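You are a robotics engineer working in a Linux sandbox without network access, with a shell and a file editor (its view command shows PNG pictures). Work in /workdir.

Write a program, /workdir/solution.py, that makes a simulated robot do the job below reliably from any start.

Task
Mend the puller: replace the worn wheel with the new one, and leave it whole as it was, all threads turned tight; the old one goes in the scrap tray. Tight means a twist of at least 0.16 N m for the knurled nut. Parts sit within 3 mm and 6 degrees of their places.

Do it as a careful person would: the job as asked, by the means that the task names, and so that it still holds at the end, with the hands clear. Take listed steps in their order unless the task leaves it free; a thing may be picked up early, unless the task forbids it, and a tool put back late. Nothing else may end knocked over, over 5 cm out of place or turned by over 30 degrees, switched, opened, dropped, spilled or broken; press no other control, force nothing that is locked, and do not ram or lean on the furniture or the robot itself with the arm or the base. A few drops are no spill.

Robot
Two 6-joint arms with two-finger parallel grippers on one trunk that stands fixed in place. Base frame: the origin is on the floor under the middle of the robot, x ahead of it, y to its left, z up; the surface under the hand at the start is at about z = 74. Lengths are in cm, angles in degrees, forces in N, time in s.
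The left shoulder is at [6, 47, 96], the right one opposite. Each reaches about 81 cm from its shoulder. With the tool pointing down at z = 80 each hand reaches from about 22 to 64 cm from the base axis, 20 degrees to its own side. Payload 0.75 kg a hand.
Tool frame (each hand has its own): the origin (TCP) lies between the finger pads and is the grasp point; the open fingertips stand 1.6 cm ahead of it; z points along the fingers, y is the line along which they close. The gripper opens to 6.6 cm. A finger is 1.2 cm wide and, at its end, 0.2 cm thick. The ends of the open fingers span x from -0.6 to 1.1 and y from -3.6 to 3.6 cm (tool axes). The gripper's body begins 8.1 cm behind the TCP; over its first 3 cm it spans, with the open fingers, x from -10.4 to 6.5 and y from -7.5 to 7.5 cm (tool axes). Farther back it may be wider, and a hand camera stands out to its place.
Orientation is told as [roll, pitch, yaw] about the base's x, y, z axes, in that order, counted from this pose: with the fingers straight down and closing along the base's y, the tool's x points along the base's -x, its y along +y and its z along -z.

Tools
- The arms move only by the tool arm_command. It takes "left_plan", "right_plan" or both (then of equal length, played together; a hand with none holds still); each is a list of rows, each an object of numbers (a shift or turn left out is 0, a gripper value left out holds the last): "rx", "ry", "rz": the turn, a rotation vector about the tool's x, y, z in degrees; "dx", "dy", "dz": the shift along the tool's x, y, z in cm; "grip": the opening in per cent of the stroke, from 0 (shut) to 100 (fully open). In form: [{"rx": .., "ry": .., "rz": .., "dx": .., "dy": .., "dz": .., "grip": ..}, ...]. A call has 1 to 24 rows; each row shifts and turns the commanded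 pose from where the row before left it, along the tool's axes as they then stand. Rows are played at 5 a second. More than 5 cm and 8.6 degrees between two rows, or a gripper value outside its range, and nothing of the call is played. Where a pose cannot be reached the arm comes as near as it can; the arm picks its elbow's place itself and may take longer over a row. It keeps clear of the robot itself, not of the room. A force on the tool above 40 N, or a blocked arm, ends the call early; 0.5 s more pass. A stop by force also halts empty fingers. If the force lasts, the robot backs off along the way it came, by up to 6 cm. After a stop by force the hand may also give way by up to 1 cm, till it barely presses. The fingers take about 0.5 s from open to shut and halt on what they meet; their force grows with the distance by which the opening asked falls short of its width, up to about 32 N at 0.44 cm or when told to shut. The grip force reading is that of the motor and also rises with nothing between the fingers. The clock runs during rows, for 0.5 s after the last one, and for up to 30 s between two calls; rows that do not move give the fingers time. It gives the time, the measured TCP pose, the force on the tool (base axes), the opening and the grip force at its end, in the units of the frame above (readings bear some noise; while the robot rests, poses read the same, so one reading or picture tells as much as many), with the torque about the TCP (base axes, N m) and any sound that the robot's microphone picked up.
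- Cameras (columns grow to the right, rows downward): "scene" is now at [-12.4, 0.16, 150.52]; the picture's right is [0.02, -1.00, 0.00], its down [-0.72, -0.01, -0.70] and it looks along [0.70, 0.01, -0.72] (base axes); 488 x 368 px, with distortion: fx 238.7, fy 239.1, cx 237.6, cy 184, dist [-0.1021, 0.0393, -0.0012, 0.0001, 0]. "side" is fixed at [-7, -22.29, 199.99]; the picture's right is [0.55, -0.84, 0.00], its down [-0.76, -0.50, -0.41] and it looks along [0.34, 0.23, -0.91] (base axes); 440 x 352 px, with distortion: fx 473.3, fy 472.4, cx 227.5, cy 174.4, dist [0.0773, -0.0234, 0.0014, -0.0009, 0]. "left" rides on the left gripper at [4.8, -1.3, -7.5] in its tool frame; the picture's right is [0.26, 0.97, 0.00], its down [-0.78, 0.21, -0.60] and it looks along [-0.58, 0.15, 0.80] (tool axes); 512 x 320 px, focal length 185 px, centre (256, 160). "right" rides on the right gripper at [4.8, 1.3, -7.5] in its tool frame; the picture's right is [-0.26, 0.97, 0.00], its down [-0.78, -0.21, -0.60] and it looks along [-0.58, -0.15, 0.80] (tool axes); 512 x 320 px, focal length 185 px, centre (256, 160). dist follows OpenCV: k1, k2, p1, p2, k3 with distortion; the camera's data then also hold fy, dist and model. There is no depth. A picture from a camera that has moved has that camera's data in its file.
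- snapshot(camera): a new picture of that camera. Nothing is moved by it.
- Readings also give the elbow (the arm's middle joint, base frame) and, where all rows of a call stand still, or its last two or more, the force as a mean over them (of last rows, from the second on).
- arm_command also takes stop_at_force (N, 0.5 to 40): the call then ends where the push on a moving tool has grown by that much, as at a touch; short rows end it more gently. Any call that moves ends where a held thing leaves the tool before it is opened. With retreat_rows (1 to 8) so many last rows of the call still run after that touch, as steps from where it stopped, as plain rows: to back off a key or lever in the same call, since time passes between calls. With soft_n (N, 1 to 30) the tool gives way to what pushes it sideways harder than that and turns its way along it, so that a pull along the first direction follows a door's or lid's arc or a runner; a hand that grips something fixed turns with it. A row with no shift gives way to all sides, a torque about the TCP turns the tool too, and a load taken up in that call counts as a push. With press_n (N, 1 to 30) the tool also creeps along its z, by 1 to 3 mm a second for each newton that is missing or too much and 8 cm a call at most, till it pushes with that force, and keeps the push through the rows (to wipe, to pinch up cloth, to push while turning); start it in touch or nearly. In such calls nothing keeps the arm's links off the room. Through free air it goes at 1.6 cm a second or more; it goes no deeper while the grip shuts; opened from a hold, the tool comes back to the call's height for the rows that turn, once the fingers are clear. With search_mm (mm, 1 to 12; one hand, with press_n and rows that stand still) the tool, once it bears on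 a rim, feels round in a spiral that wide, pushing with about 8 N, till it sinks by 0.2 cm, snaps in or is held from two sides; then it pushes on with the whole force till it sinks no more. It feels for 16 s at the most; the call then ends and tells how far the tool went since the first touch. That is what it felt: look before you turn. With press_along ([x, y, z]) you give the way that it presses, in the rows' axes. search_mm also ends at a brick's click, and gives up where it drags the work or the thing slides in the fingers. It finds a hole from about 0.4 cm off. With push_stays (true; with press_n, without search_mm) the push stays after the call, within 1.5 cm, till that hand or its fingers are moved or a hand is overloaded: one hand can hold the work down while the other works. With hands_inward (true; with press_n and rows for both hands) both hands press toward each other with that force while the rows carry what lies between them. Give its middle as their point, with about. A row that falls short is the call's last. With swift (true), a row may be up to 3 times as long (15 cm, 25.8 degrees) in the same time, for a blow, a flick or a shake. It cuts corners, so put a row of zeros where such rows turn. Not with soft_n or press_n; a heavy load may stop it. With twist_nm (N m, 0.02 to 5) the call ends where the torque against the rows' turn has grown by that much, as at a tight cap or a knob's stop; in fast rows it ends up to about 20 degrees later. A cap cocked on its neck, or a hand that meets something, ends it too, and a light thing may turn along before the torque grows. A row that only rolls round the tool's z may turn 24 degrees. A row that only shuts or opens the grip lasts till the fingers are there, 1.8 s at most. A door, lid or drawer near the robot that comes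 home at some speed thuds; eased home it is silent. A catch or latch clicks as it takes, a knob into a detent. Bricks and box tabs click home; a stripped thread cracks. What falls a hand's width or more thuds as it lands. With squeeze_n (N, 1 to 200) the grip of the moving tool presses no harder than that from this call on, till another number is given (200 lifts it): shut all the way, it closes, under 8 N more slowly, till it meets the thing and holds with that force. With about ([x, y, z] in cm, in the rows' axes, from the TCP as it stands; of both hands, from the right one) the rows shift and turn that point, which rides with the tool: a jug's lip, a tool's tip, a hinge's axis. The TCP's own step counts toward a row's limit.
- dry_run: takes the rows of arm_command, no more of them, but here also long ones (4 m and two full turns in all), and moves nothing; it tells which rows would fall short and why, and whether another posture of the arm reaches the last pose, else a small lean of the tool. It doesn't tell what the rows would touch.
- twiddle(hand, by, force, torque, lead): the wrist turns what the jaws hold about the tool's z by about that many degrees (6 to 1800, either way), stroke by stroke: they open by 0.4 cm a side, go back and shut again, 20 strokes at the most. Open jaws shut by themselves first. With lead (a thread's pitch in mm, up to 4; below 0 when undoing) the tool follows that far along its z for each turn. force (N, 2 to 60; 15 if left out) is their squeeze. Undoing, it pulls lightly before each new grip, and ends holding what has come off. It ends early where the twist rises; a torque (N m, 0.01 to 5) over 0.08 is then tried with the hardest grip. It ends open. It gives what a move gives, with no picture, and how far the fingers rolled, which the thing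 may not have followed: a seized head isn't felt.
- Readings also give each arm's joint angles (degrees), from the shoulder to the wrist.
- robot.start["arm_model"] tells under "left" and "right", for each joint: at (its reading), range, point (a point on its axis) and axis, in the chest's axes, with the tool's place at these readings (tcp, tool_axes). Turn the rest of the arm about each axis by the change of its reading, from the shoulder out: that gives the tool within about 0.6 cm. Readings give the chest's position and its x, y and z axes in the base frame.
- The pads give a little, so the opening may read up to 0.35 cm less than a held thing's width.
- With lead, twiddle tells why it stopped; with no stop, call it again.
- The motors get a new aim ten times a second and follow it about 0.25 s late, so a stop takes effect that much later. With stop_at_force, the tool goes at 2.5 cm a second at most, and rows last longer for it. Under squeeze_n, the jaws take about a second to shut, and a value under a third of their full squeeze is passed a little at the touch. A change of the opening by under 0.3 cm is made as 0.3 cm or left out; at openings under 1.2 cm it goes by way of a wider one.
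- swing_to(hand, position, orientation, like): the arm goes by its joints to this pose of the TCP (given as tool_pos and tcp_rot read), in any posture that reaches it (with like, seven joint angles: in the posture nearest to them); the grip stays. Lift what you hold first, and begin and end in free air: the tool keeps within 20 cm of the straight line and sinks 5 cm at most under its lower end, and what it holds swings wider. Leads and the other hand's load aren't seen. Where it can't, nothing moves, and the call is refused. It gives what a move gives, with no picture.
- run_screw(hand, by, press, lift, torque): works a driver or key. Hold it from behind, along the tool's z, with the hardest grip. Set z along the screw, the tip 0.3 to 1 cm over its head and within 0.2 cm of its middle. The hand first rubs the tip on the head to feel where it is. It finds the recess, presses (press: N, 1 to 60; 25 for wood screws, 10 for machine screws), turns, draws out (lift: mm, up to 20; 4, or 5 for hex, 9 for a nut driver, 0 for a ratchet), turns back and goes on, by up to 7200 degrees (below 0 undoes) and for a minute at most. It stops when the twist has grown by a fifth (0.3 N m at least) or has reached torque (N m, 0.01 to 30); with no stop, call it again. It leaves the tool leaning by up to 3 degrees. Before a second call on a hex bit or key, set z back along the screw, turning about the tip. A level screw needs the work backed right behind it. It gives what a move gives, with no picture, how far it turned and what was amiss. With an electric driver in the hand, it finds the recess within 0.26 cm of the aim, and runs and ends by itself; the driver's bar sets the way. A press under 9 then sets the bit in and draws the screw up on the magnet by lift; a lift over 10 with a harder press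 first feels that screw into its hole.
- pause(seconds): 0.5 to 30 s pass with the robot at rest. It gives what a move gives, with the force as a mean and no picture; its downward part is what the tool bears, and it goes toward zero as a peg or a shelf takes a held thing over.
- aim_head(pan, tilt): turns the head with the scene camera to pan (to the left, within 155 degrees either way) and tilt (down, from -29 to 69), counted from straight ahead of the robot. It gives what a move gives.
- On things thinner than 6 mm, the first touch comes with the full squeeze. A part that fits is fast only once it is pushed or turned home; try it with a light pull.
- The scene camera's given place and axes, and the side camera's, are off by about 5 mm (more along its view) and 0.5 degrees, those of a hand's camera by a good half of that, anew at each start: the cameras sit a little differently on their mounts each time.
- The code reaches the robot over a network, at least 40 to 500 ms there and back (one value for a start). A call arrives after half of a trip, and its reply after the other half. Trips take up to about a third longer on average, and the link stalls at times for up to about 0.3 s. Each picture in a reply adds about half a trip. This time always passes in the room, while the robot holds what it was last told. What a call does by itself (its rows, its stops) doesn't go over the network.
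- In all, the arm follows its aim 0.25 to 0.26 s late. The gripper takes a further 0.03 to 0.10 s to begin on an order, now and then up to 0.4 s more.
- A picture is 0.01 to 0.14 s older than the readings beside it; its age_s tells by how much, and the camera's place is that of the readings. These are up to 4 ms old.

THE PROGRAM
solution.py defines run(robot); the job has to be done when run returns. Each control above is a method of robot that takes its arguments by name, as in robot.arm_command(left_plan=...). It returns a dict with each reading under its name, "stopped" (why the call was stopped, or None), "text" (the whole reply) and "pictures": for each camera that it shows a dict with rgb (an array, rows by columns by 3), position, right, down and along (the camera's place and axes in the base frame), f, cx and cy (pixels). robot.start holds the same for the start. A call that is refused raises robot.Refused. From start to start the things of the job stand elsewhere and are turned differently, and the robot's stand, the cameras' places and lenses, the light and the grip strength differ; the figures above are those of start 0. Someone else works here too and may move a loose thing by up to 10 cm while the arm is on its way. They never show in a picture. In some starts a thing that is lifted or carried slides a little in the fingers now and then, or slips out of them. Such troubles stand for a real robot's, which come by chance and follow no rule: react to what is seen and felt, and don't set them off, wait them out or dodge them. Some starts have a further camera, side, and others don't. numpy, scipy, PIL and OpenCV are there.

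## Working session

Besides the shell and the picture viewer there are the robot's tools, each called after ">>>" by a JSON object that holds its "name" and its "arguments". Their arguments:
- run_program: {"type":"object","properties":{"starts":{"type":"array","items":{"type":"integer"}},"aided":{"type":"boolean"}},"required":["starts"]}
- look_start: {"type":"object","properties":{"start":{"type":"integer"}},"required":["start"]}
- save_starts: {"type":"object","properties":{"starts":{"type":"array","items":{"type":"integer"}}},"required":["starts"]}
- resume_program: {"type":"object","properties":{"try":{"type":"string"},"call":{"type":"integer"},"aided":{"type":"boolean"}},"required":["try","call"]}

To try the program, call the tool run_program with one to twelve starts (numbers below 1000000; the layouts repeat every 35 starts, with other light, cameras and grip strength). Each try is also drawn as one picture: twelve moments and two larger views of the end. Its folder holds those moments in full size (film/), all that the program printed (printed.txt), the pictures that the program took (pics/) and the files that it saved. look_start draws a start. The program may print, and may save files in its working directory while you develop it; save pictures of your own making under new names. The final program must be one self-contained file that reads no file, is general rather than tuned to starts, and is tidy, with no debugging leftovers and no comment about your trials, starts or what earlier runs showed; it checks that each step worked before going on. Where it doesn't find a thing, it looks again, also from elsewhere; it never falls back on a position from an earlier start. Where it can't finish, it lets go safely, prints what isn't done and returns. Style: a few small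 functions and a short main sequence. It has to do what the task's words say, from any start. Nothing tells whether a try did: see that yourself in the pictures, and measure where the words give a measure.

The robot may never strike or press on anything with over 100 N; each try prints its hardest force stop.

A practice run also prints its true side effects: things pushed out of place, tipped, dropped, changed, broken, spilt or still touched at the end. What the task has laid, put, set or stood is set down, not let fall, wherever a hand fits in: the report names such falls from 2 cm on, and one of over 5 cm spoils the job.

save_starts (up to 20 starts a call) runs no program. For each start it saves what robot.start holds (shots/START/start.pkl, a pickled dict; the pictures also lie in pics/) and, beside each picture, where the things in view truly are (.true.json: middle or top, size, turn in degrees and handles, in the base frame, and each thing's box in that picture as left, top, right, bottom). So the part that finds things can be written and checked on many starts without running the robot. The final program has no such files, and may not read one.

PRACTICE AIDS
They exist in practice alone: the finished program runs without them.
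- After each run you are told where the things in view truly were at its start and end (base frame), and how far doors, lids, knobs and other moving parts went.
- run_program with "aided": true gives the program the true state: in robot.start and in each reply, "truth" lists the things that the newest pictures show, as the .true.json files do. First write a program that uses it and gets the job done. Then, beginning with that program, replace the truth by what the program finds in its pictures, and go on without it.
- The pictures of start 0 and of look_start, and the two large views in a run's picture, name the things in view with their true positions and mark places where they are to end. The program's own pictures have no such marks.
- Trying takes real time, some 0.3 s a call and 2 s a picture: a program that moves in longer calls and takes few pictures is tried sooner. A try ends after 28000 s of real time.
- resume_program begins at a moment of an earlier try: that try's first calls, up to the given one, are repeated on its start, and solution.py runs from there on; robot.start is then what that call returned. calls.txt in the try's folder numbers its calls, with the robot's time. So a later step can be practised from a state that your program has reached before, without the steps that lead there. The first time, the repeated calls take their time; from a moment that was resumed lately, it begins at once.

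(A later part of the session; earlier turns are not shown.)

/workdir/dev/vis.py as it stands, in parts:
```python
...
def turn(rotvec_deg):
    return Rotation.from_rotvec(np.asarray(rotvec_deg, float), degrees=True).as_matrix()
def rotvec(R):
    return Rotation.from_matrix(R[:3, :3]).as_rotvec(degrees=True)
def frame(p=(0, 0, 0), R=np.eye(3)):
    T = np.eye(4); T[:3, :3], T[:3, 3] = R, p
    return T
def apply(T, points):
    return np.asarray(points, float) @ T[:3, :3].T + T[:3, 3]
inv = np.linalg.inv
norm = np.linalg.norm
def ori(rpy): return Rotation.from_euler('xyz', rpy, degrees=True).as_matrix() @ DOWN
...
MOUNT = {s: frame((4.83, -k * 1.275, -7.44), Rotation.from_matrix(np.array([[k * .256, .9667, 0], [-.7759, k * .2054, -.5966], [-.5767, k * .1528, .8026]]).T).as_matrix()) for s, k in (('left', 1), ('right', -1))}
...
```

>>> {"name": "run_program", "arguments": {"starts": [0]}}

```text
start 0: the program ran to its end; ended at 66 s after 58 calls; force stops 0; side effects: none; picture: runs/005_start0/film.png
truly, at the start (base frame, cm): wheel middle [35.4, 16.2, 75.1], turned 81.0 degrees; wheel middle [38.5, 0.5, 83.1], turned -90.0 degrees; toothed pulley middle [38.5, 0.5, 85.2], turned -90.0 degrees; knurled nut middle [38.5, 0.5, 87.3], turned -90.0 degrees; worn wheel middle [38.5, 0.5, 78.5], turned -90.0 degrees; scrap tray top [39.5, -14.7, 74.4], turned -90.0 degrees; binding thread cone middle [28.5, -29.2, 82.4], turned -40.0 degrees; scrap tray middle [39.5, -14.7, 75.5], turned -90.0 degrees; binding thread cone middle [41.0, -29.2, 82.4], turned 10.0 degrees; binding thread cone middle [53.5, -29.2, 82.4], turned -90.0 degrees; square post middle [50.0, -39.7, 86.6], turned -90.0 degrees; puller leaflet middle [64.8, 1.5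, 87.3], turned -92.0 degrees; square post middle [56.0, -39.7, 86.6], turned -90.0 degrees
truly, at the end (base frame, cm): wheel middle [35.4, 16.2, 75.1], turned 81.0 degrees; wheel middle [38.5, 0.5, 83.1], turned -90.0 degrees; toothed pulley middle [38.5, 0.5, 85.2], turned -90.0 degrees; knurled nut middle [38.5, 0.5, 87.3], turned -90.0 degrees; worn wheel middle [38.5, 0.5, 78.5], turned -90.0 degrees; scrap tray top [39.5, -14.7, 74.4], turned -90.0 degrees; scrap tray middle [39.5, -14.7, 75.5], turned -90.0 degrees; puller leaflet middle [64.8, 1.5, 87.3], turned -92.0 degrees; binding thread cone middle [41.0, -29.2, 82.4], turned 10.0 degrees; binding thread cone middle [53.5, -29.2, 82.4], turned -90.0 degrees; binding thread cone middle [28.5, -29.2, 82.4], turned -40.0 degrees; square post middle [50.0, -39.7, 86.6], turned -90.0 degrees; square post middle [56.0, -39.7, 86.6], turned -90.0 degrees; post holder middle [53.0, -39.7, 75.6], turned 0.0 degrees
.9 -54.9] F [-0.2, 1.0, 0.3] w 6.59 t 56.9 pics []
left cmd [38.4   0.45 91.85] [ -0. -20. -55.] got [38.6  0.4 91.9] [ -0.1 -19.9 -54.9] F [2.4, -3.9, 1.1] w 6.59 t 57.9 pics []
left cmd [38.3   0.55 91.95] [ -0. -20. -55.] got [38.44  0.64 91.45] [ -0.1 -19.4 -54.9] F [3.8, -6.3, 0.5] w 6.59 t 58.9 pics []
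-- target [38.5, 0.5, 92]
left cmd [38.7  0.3 92. ] [ -0. -20. -55.] got [38.62  0.4  91.93] [ -0.1 -19.9 -54.9] F [-4.8, 4.9, -0.7] w 6.59 t 59.9 pics []
left cmd [38.78  0.2  92.07] [ -0. -20. -55.] got [38.67  0.3  92.16] [ -0.1 -20.  -54.9] F [-5.5, 6.8, -1.0] w 6.59 t 60.9 pics []
left cmd [38.81  0.2  91.91] [ -0. -20. -55.] got [38.69  0.27 92.13] [ -0.1 -20.  -54.9] F [-3.7, 4.4, -0.4] w 6.59 t 61.9 pics []
left cmd [38.82  0.23 91.78] [ -0. -20. -55.] got [38.72  0.25 92.08] [ -0.1 -20.  -54.9] F [-2.4, 3.0, 2.2] w 6.59 t 62.9 pics []
left cmd [38.8   0.28 91.7 ] [ -0. -20. -55.] got [38.77  0.2  92.09] [ -0.1 -20.2 -54.9] F [0.2, 0.8, 0.8] w 6.59 t 63.9 pics []
-- target [38.7, 0.3, 92]
left cmd [ 60. -20. 100.] [ -0. -20. -55.] got [44.59 -5.28 93.99] [  0.  -20.  -54.8] F [-3.3, 4.5, 0.1] w 6.59 t 65.5 pics []
clock: 65.5
left_tool_pos: [44.59, -5.28, 93.99]
left_tcp_rot: [0.0, -20.0, -54.8]
left_ft_force: [-3.3, 4.5, 0.1]
left_torque: [-0.11, -0.09, 0.02]
left_width: 6.59
left_finger_force: 0.0
left_joint angles: [53.4, 60.4, 0.0, 15.9, 0.5, 83.8, -1.4]
left_elbow: [23.29, 23.69, 105.7]
left hand out of reach, approached as far as the arm can: row 4 (row 4: the arm is stretched; short by 1.1 cm and 0.0 degrees)
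right_tool_pos: [33.63, -10.29, 103.43]
right_tcp_rot: [-0.6, 0.5, 0.2]
right_ft_force: [0.0, 0.2, -0.3]
right_torque: [0.01, 0.0, -0.03]
right_width: 6.59
right_finger_force: 0.0
right_joint angles: [53.0, 20.9, 0.0, 66.2, 0.0, 93.7, 52.8]
right_elbow: [15.8, -34.0, 121.9]
left joints allow a turn about the tool's z of: [170.0, -170.0]
chest position: [0.01, 0.01, 96.01]
chest axes: [[1.0, 0.0, 0.0], [0.0, 1.0, 0.0], [0.0, 0.0, 1.0]]
head pan, tilt: [1.1, 45.9]
['stopped', 'text', 'clock', 'left_tool_pos', 'left_tcp_rot', 'left_ft_force', 'left_torque', 'left_width', 'left_finger_force', 'left_joint angles', 'left_elbow', 'left hand out of reach, approached as far as the arm can', 'right_tool_pos', 'right_tcp_rot', 'right_ft_force', 'right_torque', 'right_width', 'right_finger_force', 'right_joint angles', 'right_elbow', "left joints allow a turn about the tool's z of", 'chest position', 'chest axes', 'head pan, tilt', 'pictures']
```

```bash
cd /workdir; cat runs/005*/printed.txt | sed 's/left cmd//; s/pics \[\]//; s/w 6.59//; s/\[ *-\?0\. *-20\. *-55\. *\]//' | cut -c1-150 | head -70
```

```text
 [38.5  8.  97. ]  got [38.42  7.98 96.63] [ -0.1 -19.4 -54.9] F [4.3, -4.6, 1.6]  t 2.7 
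 [38.5  0.5 93. ]  got [38.32  0.65 93.13] [ -0.2 -20.  -55. ] F [-4.0, 6.8, -0.9]  t 4.3 
pause [38.36, 0.61, 93.15] [-3.7, 6.3, -1.0]
pause [38.37, 0.6, 93.18] [-2.9, 5.8, -0.3]
pause [38.38, 0.59, 93.19] [-3.5, 4.9, -1.5]
 [38.5  0.5 93. ]  got [38.39  0.58 93.19] [ -0.1 -20.1 -55. ] F [-2.6, 5.6, -0.9]  t 11.4 
 [38.5  0.5 93. ]  got [38.4   0.57 93.19] [ -0.1 -20.1 -55. ] F [-1.8, 4.2, 0.1]  t 13.2 
 [38.6  0.5 93. ]  got [38.4   0.57 93.14] [ -0.1 -20.  -55. ] F [-5.6, 6.5, -0.2]  t 14.2 
 [38.7  0.5 93. ]  got [38.44  0.53 93.16] [ -0.1 -20.  -55. ] F [-4.8, 7.0, -0.9]  t 15.2 
 [38.8  0.5 93. ]  got [38.65  0.52 93.13] [ -0.1 -20.  -55. ] F [-4.4, 6.7, -1.1]  t 16.1 
 [38.9  0.5 93. ]  got [38.7   0.56 93.16] [  0. -20. -55.] F [-5.4, 6.5, -1.7]  t 17.1 
 [39.   0.5 93. ]  got [38.84  0.56 93.2 ] [  0.  -20.1 -55. ] F [-4.3, 5.8, -0.8]  t 18.1 
 [38.9  0.5 93. ]  got [38.86  0.56 93.17] [  0.  -20.1 -55. ] F [-2.1, 3.6, 0.8]  t 19.1 
 [38.8  0.5 93. ]  got [38.87  0.56 93.17] [  0.  -20.1 -55. ] F [-1.9, 1.7, -0.6]  t 20.1 
 [38.7  0.5 93. ]  got [38.86  0.55 93.16] [  0.  -20.1 -54.9] F [1.1, 0.5, 0.5]  t 21.1 
 [38.6  0.5 93. ]  got [38.77  0.53 93.15] [ -0.1 -20.  -54.9] F [2.3, -2.6, 2.0]  t 22.1 
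 [38.5  0.5 93. ]  got [38.7   0.55 93.03] [ -0.1 -19.9 -54.9] F [3.1, -3.8, 2.3]  t 23.1 
 [38.5  0.6 93. ]  got [38.67  0.58 92.98] [ -0.1 -19.8 -54.9] F [3.1, -3.9, 1.8]  t 24.1 
 [38.5  0.7 93. ]  got [38.58  0.68 92.7 ] [ -0.1 -19.5 -54.9] F [3.7, -4.0, 2.0]  t 25.1 
 [38.5  0.8 93. ]  got [38.53  0.75 92.54] [ -0.1 -19.4 -54.9] F [3.5, -6.7, 1.3]  t 26.1 
 [38.5  0.9 93. ]  got [38.52  0.79 92.48] [ -0.1 -19.3 -54.9] F [4.0, -6.4, 0.6]  t 27.1 
 [38.5  1.  93. ]  got [38.45  0.87 92.32] [ -0.1 -19.2 -54.9] F [5.2, -7.4, 0.7]  t 28.1 
 [38.5  0.9 93. ]  got [38.44  0.9  92.3 ] [ -0.1 -19.1 -54.9] F [4.4, -7.2, -0.1]  t 29.0 
 [38.5  0.8 93. ]  got [38.44  0.9  92.31] [ -0.1 -19.1 -54.9] F [-0.2, -1.3, -1.1]  t 30.0 
 [38.5  0.7 93. ]  got [38.45  0.89 92.33] [ -0.1 -19.2 -54.9] F [0.2, -0.4, -0.6]  t 31.0 
 [38.5  0.6 93. ]  got [38.45  0.88 92.36] [ -0.1 -19.2 -54.9] F [-2.1, 4.1, -1.8]  t 32.0 
 [38.5  0.5 93. ]  got [38.55  0.71 92.63] [ -0.1 -19.6 -54.9] F [-3.2, 4.7, -1.6]  t 33.0 
 [38.5  0.5 93.1]  got [38.54  0.73 92.64] [ -0.1 -19.5 -54.9] F [-1.9, 2.9, -2.1]  t 34.0 
 [38.5  0.5 93.2]  got [38.52  0.75 92.64] [ -0.1 -19.4 -54.9] F [-2.5, 1.7, -2.2]  t 35.0 
 [38.5  0.5 93.3]  got [38.54  0.69 92.9 ] [ -0.1 -19.5 -54.9] F [-3.5, 4.3, -1.9]  t 36.0 
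 [38.5  0.5 93.4]  got [38.53  0.71 92.91] [ -0.1 -19.4 -54.9] F [-1.0, 3.5, -2.9]  t 37.0 
 [38.5  0.5 93.5]  got [38.53  0.7  92.93] [ -0.1 -19.5 -54.9] F [-1.6, 2.4, -2.4]  t 38.1 
 [38.5  0.5 93.4]  got [38.53  0.69 92.95] [ -0.1 -19.5 -54.9] F [-1.0, 1.4, -1.4]  t 39.1 
 [38.5  0.5 93.3]  got [38.55  0.69 92.95] [ -0.1 -19.5 -54.9] F [-0.9, 1.1, -1.4]  t 40.0 
 [38.5  0.5 93.2]  got [38.55  0.68 92.96] [ -0.1 -19.5 -54.9] F [0.3, 0.2, 0.7]  t 41.0 
 [38.5  0.5 93.1]  got [38.57  0.65 92.97] [ -0.1 -19.6 -54.9] F [0.4, -0.2, 0.2]  t 42.0 
 [38.5  0.5 93. ]  got [38.6   0.58 93.  ] [ -0.1 -19.8 -54.9] F [2.4, -3.2, 1.8]  t 43.0 
closed loop
 [38.5  0.5 96. ]  got [38.51  0.7  94.43] [ -0.1 -18.4 -54.9] F [0.9, -1.0, -2.9]  t 44.2 
 [38.49  0.3  97.57]  got [38.53  0.49 96.05] [ -0.1 -18.4 -54.9] F [0.7, -0.4, -3.2]  t 45.2 
 [38.46  0.31 97.52]  got [38.55  0.49 96.11] [ -0.1 -18.5 -54.9] F [0.2, -0.8, -4.0]  t 46.2 
 [38.41  0.32 97.41]  got [38.54  0.48 96.15] [ -0.1 -18.5 -54.9] F [4.0, -3.9, -0.4]  t 47.2 
 [38.37  0.34 97.26]  got [38.57  0.41 96.19] [ -0.1 -18.7 -54.9] F [5.6, -7.0, -0.4]  t 48.2 
-- target [38.5, 0.5, 96]
 [40.  3. 93.]  got [40.06  3.02 92.04] [ -0.1 -18.8 -54.8] F [5.7, -8.7, -0.6]  t 49.6 
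 [39.94  2.98 93.96]  got [39.9   3.2  92.51] [ -0.2 -18.5 -54.8] F [0.8, -1.0, -3.1]  t 50.8 
 [40.04  2.78 94.45]  got [40.02  3.   93.33] [ -0.2 -18.8 -54.9] F [-1.0, 1.8, -3.8]  t 51.8 
 [40.02  2.78 94.12]  got [40.08  2.94 93.39] [ -0.2 -19.  -54.9] F [4.2, -4.1, -0.6]  t 52.8 
 [39.94  2.84 93.73]  got [40.11  2.89 93.22] [ -0.1 -19.3 -54.9] F [4.8, -6.7, 1.0]  t 53.7 
-- target [40, 3, 93]
 [38.5  0.5 92. ]  got [38.32  0.8  92.15] [ -0.2 -19.6 -55. ] F [-4.5, 6.3, -0.6]  t 54.9 
 [38.68  0.2  91.85]  got [38.63  0.38 92.  ] [ -0.1 -19.9 -55. ] F [-4.8, 6.5, -1.2]  t 55.9 
 [38.55  0.32 91.85]  got [38.65  0.37 92.  ] [ -0.1 -19.9 -54.9] F [-0.2, 1.0, 0.3]  t 56.9 
 [38.4   0.45 91.85]  got [38.6  0.4 91.9] [ -0.1 -19.9 -54.9] F [2.4, -3.9, 1.1]  t 57.9 
 [38.3   0.55 91.95]  got [38.44  0.64 91.45] [ -0.1 -19.4 -54.9] F [3.8, -6.3, 0.5]  t 58.9 
-- target [38.5, 0.5, 92]
 [38.7  0.3 92. ]  got [38.62  0.4  91.93] [ -0.1 -19.9 -54.9] F [-4.8, 4.9, -0.7]  t 59.9 
 [38.78  0.2  92.07]  got [38.67  0.3  92.16] [ -0.1 -20.  -54.9] F [-5.5, 6.8, -1.0]  t 60.9 
 [38.81  0.2  91.91]  got [38.69  0.27 92.13] [ -0.1 -20.  -54.9] F [-3.7, 4.4, -0.4]  t 61.9 
 [38.82  0.23 91.78]  got [38.72  0.25 92.08] [ -0.1 -20.  -54.9] F [-2.4, 3.0, 2.2]  t 62.9 
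 [38.8   0.28 91.7 ]  got [38.77  0.2  92.09] [ -0.1 -20.2 -54.9] F [0.2, 0.8, 0.8]  t 63.9 
-- target [38.7, 0.3, 92]
 [ 60. -20. 100.]  got [44.59 -5.28 93.99] [  0.  -20.  -54.8] F [-3.3, 4.5, 0.1]  t 65.5 
clock: 65.5
left_tool_pos: [44.59, -5.28, 93.99]
left_tcp_rot: [0.0, -20.0, -54.8]
left_ft_force: [-3.3, 4.5, 0.1]
left_torque: [-0.11, -0.09, 0.02]
left_width: 6.59
left_finger_force: 0.0
```

```bash
cd /workdir; cat > dev/arm.py <<'E'

def twist(A, B):
    """Shift (cm) and turn (degrees) from pose A to pose B, in base axes."""
    return np.r_[B[:3, 3] - A[:3, 3], rotvec(B[:3, :3] @ A[:3, :3].T)]

class Arm:
    def __init__(self, robot, side):
        self.robot, self.side = robot, side
        model = robot.start['arm_model'][side]
        used = [i for i, a in enumerate(model['axis']) if norm(a) > 0.5]
        chest = frame(robot.start['chest position'], np.array(robot.start['chest axes']).T)
        self.used = used
        self.q0 = np.array(model['at'])[used]
        self.points = apply(chest, np.array(model['point'])[used])
        self.axes = np.array(model['axis'])[used] @ chest[:3, :3].T
        self.axes /= norm(self.axes, axis=1)[:, None]
        self.home = chest @ frame(model['tcp'], Rotation.from_matrix(np.array(model['tool_axes']).T).as_matrix())
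        self.shoulder = self.points[1]
        self.play = np.array([0.25, 0.3, 0.8, 0.3, 0.3, 0.3])
        self.slack = np.zeros(6)
        self.error = np.zeros(9)
        self.doubt = np.diag(np.square([1, 1, 1.5, 2, 2, 4, 1, 1, 0.5]))
        self.mount = MOUNT[side]
        self.take(robot.start)
        self.q_seen = self.q

    def forward(self, q):
        T, points, axes = np.eye(4), [], []
        for p, a, R in zip(self.points, self.axes, turn(self.axes * (q - self.q0)[:, None])):
            points.append(apply(T, p)); axes.append(T[:3, :3] @ a)
            T = T @ frame(p - R @ p, R)
        T = T @ self.home
        return T, np.c_[np.radians(np.cross(axes, T[:3, 3] - np.array(points))), axes].T

    def solve(self, goal, q):
        for _ in range(20):
            T, J = self.forward(q)
            miss = twist(T, goal)
            if abs(miss).max() < 2e-3:
                break
            q = q + np.clip(np.linalg.solve(J.T @ J + 1e-5 * np.eye(6), J.T @ miss), -10, 10)
        return q

    def take(self, reply):
        self.reply = reply
        self.read = frame(reply[self.side + '_tool_pos'], ori(reply[self.side + '_tcp_rot']))
        self.q = self.solve(self.read, np.array(reply[self.side + '_joint angles'])[self.used])
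        self.width = reply[self.side + '_width']
        self.force = np.array(reply[self.side + '_ft_force'])

    def pose(self, error=None):
        error = self.error if error is None else error
        return frame(error[6:]) @ self.forward(self.q + error[:6])[0]

    def send(self, rows, **options):
        for k in range(0, len(rows), 24):
            self.take(self.robot.arm_command(**{self.side + '_plan': rows[k:k + 24]}, **options))
            if self.reply['stopped']:
                print('STOPPED', self.reply['stopped'])
                return False
            if 'out of reach' in self.reply['text']: print('REACH', [l for l in self.reply['text'].split('\n') if 'out of reach' in l])
        return True

    def move(self, goal, step=2.0, rest=1, **options):
        start = self.pose()
        way = twist(start, goal)
        n = int(max(1, np.ceil(norm(way[:3]) / step), np.ceil(norm(way[3:]) / 5)))
        q, slack, rows = self.q, self.slack, []
        before = self.q + self.slack
        last = self.forward(before)[0]
        for f in np.arange(1, n + 1) / n:
            via = frame(start[:3, 3] + f * way[:3] - self.error[6:], turn(f * way[3:]) @ start[:3, :3])
            ahead = self.solve(via, q + self.error[:6]) - self.error[:6]
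            slack = np.clip(slack + 25 * self.play * (ahead - q) * (abs(ahead - q) * n > 0.04), -self.play, self.play)
            q = ahead
            aim = self.forward(q + slack)[0]
            row = inv(last) @ aim
            parts = int(max(np.ceil(norm(row[:3, 3]) / 4.8), np.ceil(norm(rotvec(row)) / 8.4), 1))
            rows += [dict(zip(('dx', 'dy', 'dz', 'rx', 'ry', 'rz'), (np.r_[row[:3, 3], rotvec(row)] / parts).tolist()))] * parts
            last = aim
        done = self.send(rows + [{'dx': 0.0}] * rest, **options)
        self.raw = q + slack - self.q
        self.slack = np.clip(self.raw, -self.play, self.play) if done else np.zeros(6)
        return twist(self.pose(), goal)

    def settle(self, goal, tolerance=0.06, tries=4, **options):
        for _ in range(tries):
            miss = self.move(goal, **options)
            if norm(miss[:3]) < tolerance and norm(miss[3:]) < 10 * tolerance:
                break
        return miss

    def wiggle(self, dq):
        q = self.q
        row = inv(self.forward(q + self.slack)[0]) @ self.forward(q + self.slack + dq)[0]
        self.send([dict(zip(('dx', 'dy', 'dz', 'rx', 'ry', 'rz'), (np.r_[row[:3, 3], rotvec(row)] / 3).tolist()))] * 3 + [{'dx': 0.0}])
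        return dq - (self.q - q)

    def lean_pose(self, p, lean, swing=0.0):
        d = np.array(p[:2]) - self.shoulder[:2]
        return frame(p, ori([0, -lean, np.degrees(np.arctan2(d[1], d[0])) + swing]))
E
cat > dev/e4.py <<'E'
np.set_printoptions(precision=2,suppress=True,linewidth=160)
def run(robot):
    t0=time.time()
    A=Arm(robot,'left')
    p=np.array([38.5,.5,93])
    for pp,lean in (((38.5,6,97),20),((35,14,84),15),((38.5,.5,93),0)):
        A.move(A.lean_pose(np.r_[pp[:2],97],20))
        A.move(A.lean_pose(pp,lean))
        print('q',A.q,np.array(A.reply['left_joint angles'])[A.used])
        dq=np.array([2,-2,3,2,-2,2.])
        A.wiggle(dq); a=A.wiggle(-dq); b=A.wiggle(dq)
        print('play',a/2,b/2)
        A.play=(abs(a)+abs(b))/4; A.slack=A.play*np.sign(dq)
    for tgt in ([38.5,.5,96],[40,3,93],[38.5,.5,92],[38.7,.3,92],[38.7,.3,91],[38.6,.5,91],[38.6,.5,93]):
        G=A.lean_pose(tgt,20)
        for k in range(3):
            print(tgt,A.move(G),A.raw/A.play,A.force)
    print(time.time()-t0)
E
cat dev/vis.py dev/arm.py dev/e4.py > solution.py
```

```text
(no output)
```

>>> {"name": "run_program", "arguments": {"starts": [0,2,3]}}

```text
start 0: the program ran to its end; ended at 54 s after 36 calls; force stops 0; side effects: none; picture: runs/006_start0/film.png
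truly, at the start (base frame, cm): wheel middle [35.4, 16.2, 75.1], turned 81.0 degrees; wheel middle [38.5, 0.5, 83.1], turned -90.0 degrees; toothed pulley middle [38.5, 0.5, 85.2], turned -90.0 degrees; knurled nut middle [38.5, 0.5, 87.3], turned -90.0 degrees; worn wheel middle [38.5, 0.5, 78.5], turned -90.0 degrees; scrap tray top [39.5, -14.7, 74.4], turned -90.0 degrees; binding thread cone middle [28.5, -29.2, 82.4], turned -40.0 degrees; scrap tray middle [39.5, -14.7, 75.5], turned -90.0 degrees; binding thread cone middle [41.0, -29.2, 82.4], turned 10.0 degrees; binding thread cone middle [53.5, -29.2, 82.4], turned -90.0 degrees; square post middle [50.0, -39.7, 86.6], turned -90.0 degrees; puller leaflet middle [64.8, 1.5, 87.3], turned -92.0 degrees; square post middle [56.0, -39.7, 86.6], turned -90.0 degrees
truly, at the end (base frame, cm): wheel middle [35.4, 16.2, 75.1], turned 81.0 degrees; wheel middle [38.5, 0.5, 83.1], turned -90.0 degrees; toothed pulley middle [38.5, 0.5, 85.2], turned -90.0 degrees; knurled nut middle [38.5, 0.5, 87.3], turned -90.0 degrees; worn wheel middle [38.5, 0.5, 78.5], turned -90.0 degrees; scrap tray top [39.5, -14.7, 74.4], turned -90.0 degrees; scrap tray middle [39.5, -14.7, 75.5], turned -90.0 degrees; puller leaflet middle [64.8, 1.5, 87.3], turned -92.0 degrees; binding thread cone middle [28.5, -29.2, 82.4], turned -40.0 degrees; binding thread cone middle [41.0, -29.2, 82.4], turned 10.0 degrees; binding thread cone middle [53.5, -29.2, 82.4], turned -90.0 degrees; square post middle [50.0, -39.7, 86.6], turned -90.0 degrees; square post middle [56.0, -39.7, 86.6], turned -90.0 degrees
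each, approached as far as the arm can: row 2 (row 2: the arm would meet the other arm; short by 0.6 cm and 0.0 degrees)']
play [-0.5   0.59 -0.83 -0.29  0.54 -0.24] [ 0.26 -1.1   0.92  0.19 -0.63  0.23]
[38.5, 0.5, 96] [-0.07 -0.26  0.07  0.14  0.33 -0.13] [-0.61 -0.34 -0.31 -0.19  0.5  -1.06] [ 5.7 -9.5 -0.3]
[38.5, 0.5, 96] [ 0.32  0.1  -0.3   0.38  0.15  0.37] [ 0.26  1.7  -1.58  0.44  1.53 -0.51] [-5.3  6.1 -1.3]
[38.5, 0.5, 96] [-0.2  -0.16 -0.12 -0.08 -0.06 -0.46] [-0.4   1.   -0.72 -0.63  0.4  -0.11] [-5.2  6.  -2.9]
[40, 3, 93] [-0.07 -0.21  0.41 -0.04 -0.27  0.05] [-0.23 -1.11  0.31 -0.49 -0.15  0.97] [ 5.8 -8.  -0.6]
[40, 3, 93] [ 0.25  0.25 -0.15  0.14 -0.01  0.11] [ 0.06 -0.95 -0.78 -1.02  0.76 -0.1 ] [ 0.2 -0.3 -3.4]
[40, 3, 93] [-0.17 -0.31  0.36 -0.06  0.07  0.05] [-0.08  0.22  0.02 -1.24  0.31  0.86] [ 3.6 -4.5  0.8]
[38.5, 0.5, 92] [ 0.26  0.2  -0.23  0.05 -0.08  0.17] [ 0.17  1.11 -0.66 -1.19  0.34  0.39] [-5.6  7.3 -0.5]
[38.5, 0.5, 92] [-0.21 -0.29  0.42 -0.35 -0.02  0.07] [-0.14  0.79  0.48 -0.78 -0.43  0.72] [-1.1  1.3  0.1]
[38.5, 0.5, 92] [ 0.34  0.22 -0.09 -0.16 -0.11  0.14] [-0.17 -1.06 -0.65  1.1   0.22 -0.54] [ 1.  -0.9 -3.3]
[38.7, 0.3, 92] [-0.4   0.03 -0.2   0.52  0.13 -0.34] [-0.01  0.86 -0.45  0.06 -0.6  -0.61] [-4.   6.9 -0.5]
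[38.7, 0.3, 92] [ 0.43 -0.19  0.5  -0.68 -0.59  0.22] [ 0.44 -0.99  0.1  -1.46  0.8   1.15] [ 4.8 -7.7 -1. ]
[38.7, 0.3, 92] [-0.45  0.06 -0.34  0.58  0.75 -0.22] [-0.36 -0.89 -0.66  0.28 -0.13  0.78] [ 1.4 -0.6 -2.7]
[38.7, 0.3, 91] [ 0.5   0.04  0.49 -0.19 -0.25  0.22] [-0.13  1.05 -0.12  0.91  0.08 -1.44] [-1.4  3.1  0.9]
[38.7, 0.3, 91] [-0.15 -0.09 -0.04 -0.14  0.02 -0.05] [-0.59  0.93 -0.76  1.17  0.58 -0.58] [-4.3  6.4  0.5]
[38.7, 0.3, 91] [ 0.42 -0.01  0.62 -0.19 -0.25  0.02] [ 0.08 -0.71 -0.24  1.12  0.41 -0.52] [ 6.3 -7.9 -1.6]
[38.6, 0.5, 91] [-0.13 -0.11 -0.1  -0.14 -0.33 -0.01] [-0.31 -1.11 -0.51 -0.34 -0.08  0.52] [ 1.3 -0.6 -3.5]
[38.6, 0.5, 91] [ 0.37  0.01  0.23 -0.11 -0.19  0.55] [ 0.36 -0.82  0.22 -2.   -0.45  2.7 ] [ 5.3 -7.8 -1. ]
[38.6, 0.5, 91] [-0.31 -0.22 -0.13 -0.03  0.21 -0.35] [-0.17  1.16 -1.   -0.04  0.94  0.57] [-4.5  7.4 -0.9]
[38.6, 0.5, 93] [ 0.32  0.18 -0.12 -0.14  0.02  0.39] [-0.05 -0.92 -0.84  1.46  0.47 -1.19] [ 0.3 -1.1 -3.7]
[38.6, 0.5, 93] [-0.1  -0.23  0.24 -0.03 -0.13 -0.45] [-0.42  0.81  0.31  0.94 -0.3  -2.  ] [ 0.7 -2.6  1.8]
[38.6, 0.5, 93] [ 0.28  0.13 -0.09 -0.06 -0.27  0.39] [ 0.41  1.03 -0.8  -0.21  0.31  0.01] [-5.5  6.8 -1.1]
13.087456226348877

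start 2: the program ran to its end; ended at 56 s after 36 calls; force stops 0; side effects: none; picture: runs/006_start2/film.png
truly, at the start (base frame, cm): wheel middle [30.4, 16.0, 75.1], turned -19.0 degrees; wheel middle [38.5, 0.5, 83.1], turned -90.0 degrees; toothed pulley middle [38.5, 0.5, 85.2], turned -90.0 degrees; knurled nut middle [38.5, 0.5, 87.3], turned -90.0 degrees; worn wheel middle [38.5, 0.5, 78.5], turned -90.0 degrees; scrap tray top [39.5, -14.7, 74.4], turned -90.0 degrees; binding thread cone middle [28.5, -29.2, 82.4], turned -40.0 degrees; binding thread cone middle [41.0, -29.2, 82.4], turned 10.0 degrees; scrap tray middle [39.5, -14.7, 75.5], turned -90.0 degrees; binding thread cone middle [53.5, -29.2, 82.4], turned -90.0 degrees; square post middle [50.0, -39.7, 86.6], turned -90.0 degrees; puller leaflet middle [61.0, -0.1, 87.3], turned -98.0 degrees; square post middle [56.0, -39.7, 86.6], turned -90.0 degrees
truly, at the end (base frame, cm): wheel middle [30.4, 16.0, 75.1], turned -19.0 degrees; wheel middle [38.5, 0.5, 83.1], turned -90.0 degrees; toothed pulley middle [38.5, 0.5, 85.2], turned -90.0 degrees; knurled nut middle [38.5, 0.5, 87.3], turned -90.0 degrees; worn wheel middle [38.5, 0.5, 78.5], turned -90.0 degrees; scrap tray top [39.5, -14.7, 74.4], turned -90.0 degrees; scrap tray middle [39.5, -14.7, 75.5], turned -90.0 degrees; puller leaflet middle [61.0, -0.1, 87.3], turned -98.0 degrees; binding thread cone middle [28.5, -29.2, 82.4], turned -40.0 degrees; binding thread cone middle [41.0, -29.2, 82.4], turned 10.0 degrees; binding thread cone middle [53.5, -29.2, 82.4], turned -90.0 degrees; square post middle [50.0, -39.7, 86.6], turned -90.0 degrees; square post middle [56.0, -39.7, 86.6],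 turned -90.0 degrees
08  0.05 -0.27] [ 0.23 -0.69  0.51  0.2  -0.33  0.29]
q [55.02 51.4  32.93 -0.   95.72  0.14] [55.  51.1 33.4  0.  95.5  0.2]
play [-0.05  1.02 -0.68 -0.19  0.28 -0.2 ] [-0.01 -1.02  0.75  0.24 -0.4   0.09]
[38.5, 0.5, 96] [ 0.14 -0.13 -0.19  0.3   0.09  0.1 ] [-0.88 -0.33 -0.18 -1.66  0.36 -0.05] [ 6.5 -9.3  0.5]
[38.5, 0.5, 96] [ 0.04 -0.17 -0.2   0.38  0.15  0.1 ] [ 3.46  1.68 -2.21 -1.89  2.69  2.91] [-1.4  1.9  0.3]
[38.5, 0.5, 96] [-0.16 -0.11  0.01 -0.27  0.04 -0.3 ] [ 4.91  0.85 -0.61  0.25  0.02 -0.64] [-5.6  7.1 -1.3]
[40, 3, 93] [ 0.24 -0.03 -0.05  0.22  0.05  0.15] [-6.06 -0.52 -0.07  0.5   0.41 -0.79] [ 3.5 -5.7 -1.1]
[40, 3, 93] [ 0.   -0.04  0.06 -0.06  0.07  0.08] [-0.9   1.03 -1.23 -0.66  1.41 -0.32] [-4.2  5.4 -0.8]
[40, 3, 93] [-0.11  0.09  0.   -0.16 -0.12 -0.09] [-0.03  0.61  0.01  1.12 -0.53  0.48] [-4.7  6.3 -0.5]
[38.5, 0.5, 92] [-0.14  0.29 -0.15  0.25  0.17  0.07] [-0.71  0.61  0.27  0.96 -1.62 -0.83] [-4.1  6.1 -0.8]
[38.5, 0.5, 92] [-0.04  0.22 -0.21  0.3   0.1   0.  ] [-3.47 -1.13  1.79  0.59 -1.4  -1.18] [ 4.9 -7.4 -0.8]
[38.5, 0.5, 92] [-0.08 -0.17  0.04  0.08  0.06 -0.03] [ 5.38 -0.78  0.3  -1.29  0.09  0.25] [ 5.1 -8.1 -0.5]
[38.7, 0.3, 92] [-0.16 -0.17  0.17 -0.24  0.17  0.02] [ 6.49  0.95 -1.31  0.16  1.51  1.83] [-4.3  7.2 -1.1]
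[38.7, 0.3, 92] [-0.04  0.01 -0.1  -0.14  0.02  0.09] [ 1.25 -0.5  -0.51  1.32 -0.1   1.55] [-0.8  1.9 -2.9]
[38.7, 0.3, 92] [ 0.06 -0.1   0.04  0.05 -0.08 -0.45] [ 0.43 -0.78  0.36  1.39 -0.29 -2.58] [ 5.2 -8.3 -0.5]
[38.7, 0.3, 91] [ 0.09 -0.11  0.27 -0.38 -0.5  -0.11] [ 1.95  0.77  1.    0.12 -2.1  -1.14] [0.8 0.1 1.5]
[38.7, 0.3, 91] [ 0.02 -0.   -0.08  0.08  0.06  0.02] [ 0.45 -0.87  0.87 -1.01 -0.82 -0.97] [ 5.  -7.6 -0.1]
[38.7, 0.3, 91] [-0.04  0.05 -0.12  0.11  0.19  0.19] [ 0.27  1.06 -0.88 -0.85  0.86  0.3 ] [-4.4  7.  -0.8]
[38.6, 0.5, 91] [-0.01  0.01 -0.05  0.03  0.13  0.22] [ 0.2  -0.94  0.97 -0.77 -0.8   2.57] [ 7.  -8.2 -1.3]
[38.6, 0.5, 91] [ 0.04 -0.04  0.    0.05 -0.08 -0.21] [ 0.03  0.69  0.69 -0.85  1.18 -0.58] [-0.3  0.8  1.9]
[38.6, 0.5, 91] [-0.09  0.1   0.05 -0.19  0.1   0.08] [-1.38  0.65 -0.23  0.07  0.14 -1.08] [-4.7  6.4  0.4]
[38.6, 0.5, 93] [ 0.01  0.09 -0.26  0.3   0.1  -0.01] [-2.23 -0.83 -0.79  0.61  0.95 -1.22] [ 0.  -1.  -3.2]
[38.6, 0.5, 93] [ 0.17 -0.26  0.5  -0.68 -0.25  0.09] [-2.68  0.96 -0.06 -0.08  1.22 -1.07] [ 1.  -1.5  2.2]
[38.6, 0.5, 93] [ 0.09 -0.01  0.07 -0.19 -0.25  0.09] [-2.07  0.87 -0.86  0.41  0.11 -0.38] [-5.   6.8 -1.2]
13.816932439804077

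start 3: the program ran to its end; ended at 61 s after 36 calls; force stops 0; side effects: none; picture: runs/006_start3/film.png
truly, at the start (base frame, cm): wheel middle [37.0, 18.6, 75.1], turned 126.0 degrees; wheel middle [38.5, 0.5, 83.1], turned -90.0 degrees; toothed pulley middle [38.5, 0.5, 85.2], turned -90.0 degrees; knurled nut middle [38.5, 0.5, 87.3], turned -90.0 degrees; worn wheel middle [38.5, 0.5, 78.5], turned -90.0 degrees; scrap tray top [39.5, -14.7, 74.4], turned -90.0 degrees; binding thread cone middle [28.5, -29.2, 82.4], turned -40.0 degrees; binding thread cone middle [41.0, -29.2, 82.4], turned 10.0 degrees; scrap tray middle [39.5, -14.7, 75.5], turned -90.0 degrees; binding thread cone middle [53.5, -29.2, 82.4], turned -90.0 degrees; puller leaflet middle [61.3, 1.2, 87.3], turned -85.0 degrees; square post middle [50.0, -39.7, 86.6], turned -90.0 degrees; square post middle [56.0, -39.7, 86.6], turned -90.0 degrees; post holder middle [53.0, -39.7, 75.6], turned 0.0 degrees
truly, at the end (base frame, cm): wheel middle [37.0, 18.6, 75.1], turned 126.0 degrees; wheel middle [38.5, 0.5, 83.1], turned -90.0 degrees; toothed pulley middle [38.5, 0.5, 85.2], turned -90.0 degrees; knurled nut middle [38.5, 0.5, 87.3], turned -90.0 degrees; worn wheel middle [38.5, 0.5, 78.5], turned -90.0 degrees; scrap tray top [39.5, -14.7, 74.4], turned -90.0 degrees; scrap tray middle [39.5, -14.7, 75.5], turned -90.0 degrees; puller leaflet middle [61.3, 1.2, 87.3], turned -85.0 degrees; binding thread cone middle [28.5, -29.2, 82.4], turned -40.0 degrees; binding thread cone middle [41.0, -29.2, 82.4], turned 10.0 degrees; binding thread cone middle [53.5, -29.2, 82.4], turned -90.0 degrees; square post middle [50.0, -39.7, 86.6], turned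 -90.0 degrees; square post middle [56.0, -39.7, 86.6], turned -90.0 degrees; post holder middle [53.0, -39.7, 75.6], turned 0.0 degrees
 0.23 -0.01] [ 0.16 -0.73  0.37  0.27 -0.21  0.03]
q [55.25 50.59 34.6  -0.2  94.96 -0.32] [55.3 50.5 34.6 -0.2 95.  -0.3]
play [-0.08  0.85 -0.19 -0.29  0.08 -0.19] [ 0.08 -0.44 -0.58  0.24  0.3  -0.06]
[38.5, 0.5, 96] [-0.01 -0.07 -0.23 -0.08  0.29  0.44] [-0.87 -0.6   0.98 -0.52 -1.77  2.71] [ 5.3 -9.5 -0.1]
[38.5, 0.5, 96] [ 0.05  0.02 -0.11  0.41 -0.06 -0.05] [-0.38  1.41  0.18 -0.12  0.82  1.23] [-1.8  3.  -0.5]
[38.5, 0.5, 96] [-0.04 -0.02 -0.23  0.19  0.25 -0.09] [-0.35  1.41 -1.17 -0.49  1.56  0.08] [-5.5  6.5 -0.6]
[40, 3, 93] [ 0.13  0.02  0.25  0.04 -0.21  0.25] [-1.35 -1.1   0.07 -0.18  0.74  1.63] [ 6.8 -7.4  0.8]
[40, 3, 93] [-0.02 -0.08  0.1  -0.02 -0.14  0.02] [ 0.47 -1.02 -1.4  -1.63  1.35  2.53] [ 2.8 -1.  -2.7]
[40, 3, 93] [-0.1  -0.04 -0.04  0.14 -0.01 -0.18] [ 2.69 -0.97 -0.95 -1.33  1.31  0.79] [ 1.2 -0.2 -4. ]
[38.5, 0.5, 92] [ 0.07  0.06 -0.22  0.    0.35 -0.06] [-1.8   1.34 -0.98  0.67  0.84 -3.38] [-4.9  6.6 -1.1]
[38.5, 0.5, 92] [ 0.11  0.11  0.03  0.05 -0.08  0.08] [-2.66  0.89 -0.8   0.68  0.86 -1.27] [-4.2  6.  -0.7]
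[38.5, 0.5, 92] [-0.17 -0.11 -0.08 -0.27  0.04  0.07] [ 1.19 -1.08  1.79 -0.57 -1.66  0.87] [ 1.  -1.5 -1.6]
[38.7, 0.3, 92] [-0.11 -0.01  0.06 -0.05  0.08  0.06] [ 2.05  0.77 -0.64  1.19 -0.95  2.1 ] [-3.   5.2 -0.1]
[38.7, 0.3, 92] [ 0.04 -0.12  0.48 -0.19 -0.25  0.03] [ 2.02 -1.3  -0.4   0.42  1.39  2.24] [ 6.6 -7.1 -0.3]
[38.7, 0.3, 92] [-0.03 -0.16  0.34 -0.22 -0.04 -0.04] [ 2.17 -1.11 -2.3  -0.67  3.    1.24] [ 0.6 -1.3 -3.2]
[38.7, 0.3, 91] [ 0.1   0.01 -0.24  0.22  0.04 -0.17] [-0.14  1.56  0.5   1.01 -0.81 -1.26] [-2.9  3.7 -0.1]
[38.7, 0.3, 91] [ 0.05  0.15 -0.04  0.19 -0.1  -0.24] [-2.37  0.83 -0.36  0.73 -1.   -3.82] [-3.   3.9 -0.1]
[38.7, 0.3, 91] [ 0.05  0.07 -0.01 -0.05  0.08  0.36] [-2.01 -1.08  1.29 -1.03 -1.31  1.4 ] [ 2.3 -3.3 -1.4]
[38.6, 0.5, 91] [ 0.08 -0.01  0.39 -0.68 -0.25  0.16] [-2.5  -1.84  1.86 -0.23 -3.61  0.86] [ 5.6 -8.5 -0.1]
[38.6, 0.5, 91] [ 0.01 -0.06 -0.05  0.03  0.13 -0.11] [-1.26 -0.7   0.31  1.62 -0.1  -0.64] [ 6.2 -7.3 -0.7]
[38.6, 0.5, 91] [-0.04 -0.06 -0.17  0.14 -0.02  0.06] [ 0.54  1.33 -1.13  0.3   0.68  0.98] [-3.3  4.2 -1.4]
[38.6, 0.5, 93] [-0.06 -0.08  0.09  0.03  0.13  0.09] [ 2.1  -0.87 -1.89 -0.87  2.92  2.45] [ 0.7 -1.2 -3.2]
[38.6, 0.5, 93] [-0.14 -0.09 -0.08  0.03  0.13 -0.31] [ 2.44  1.13 -1.04 -0.17  1.15 -1.04] [-4.   5.1 -1.9]
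[38.6, 0.5, 93] [-0.09 -0.03 -0.12  0.08  0.06 -0.07] [ 2.2   1.1  -0.73  0.97  0.64 -0.82] [-2.6  4.4 -1.9]
14.603071689605713
```

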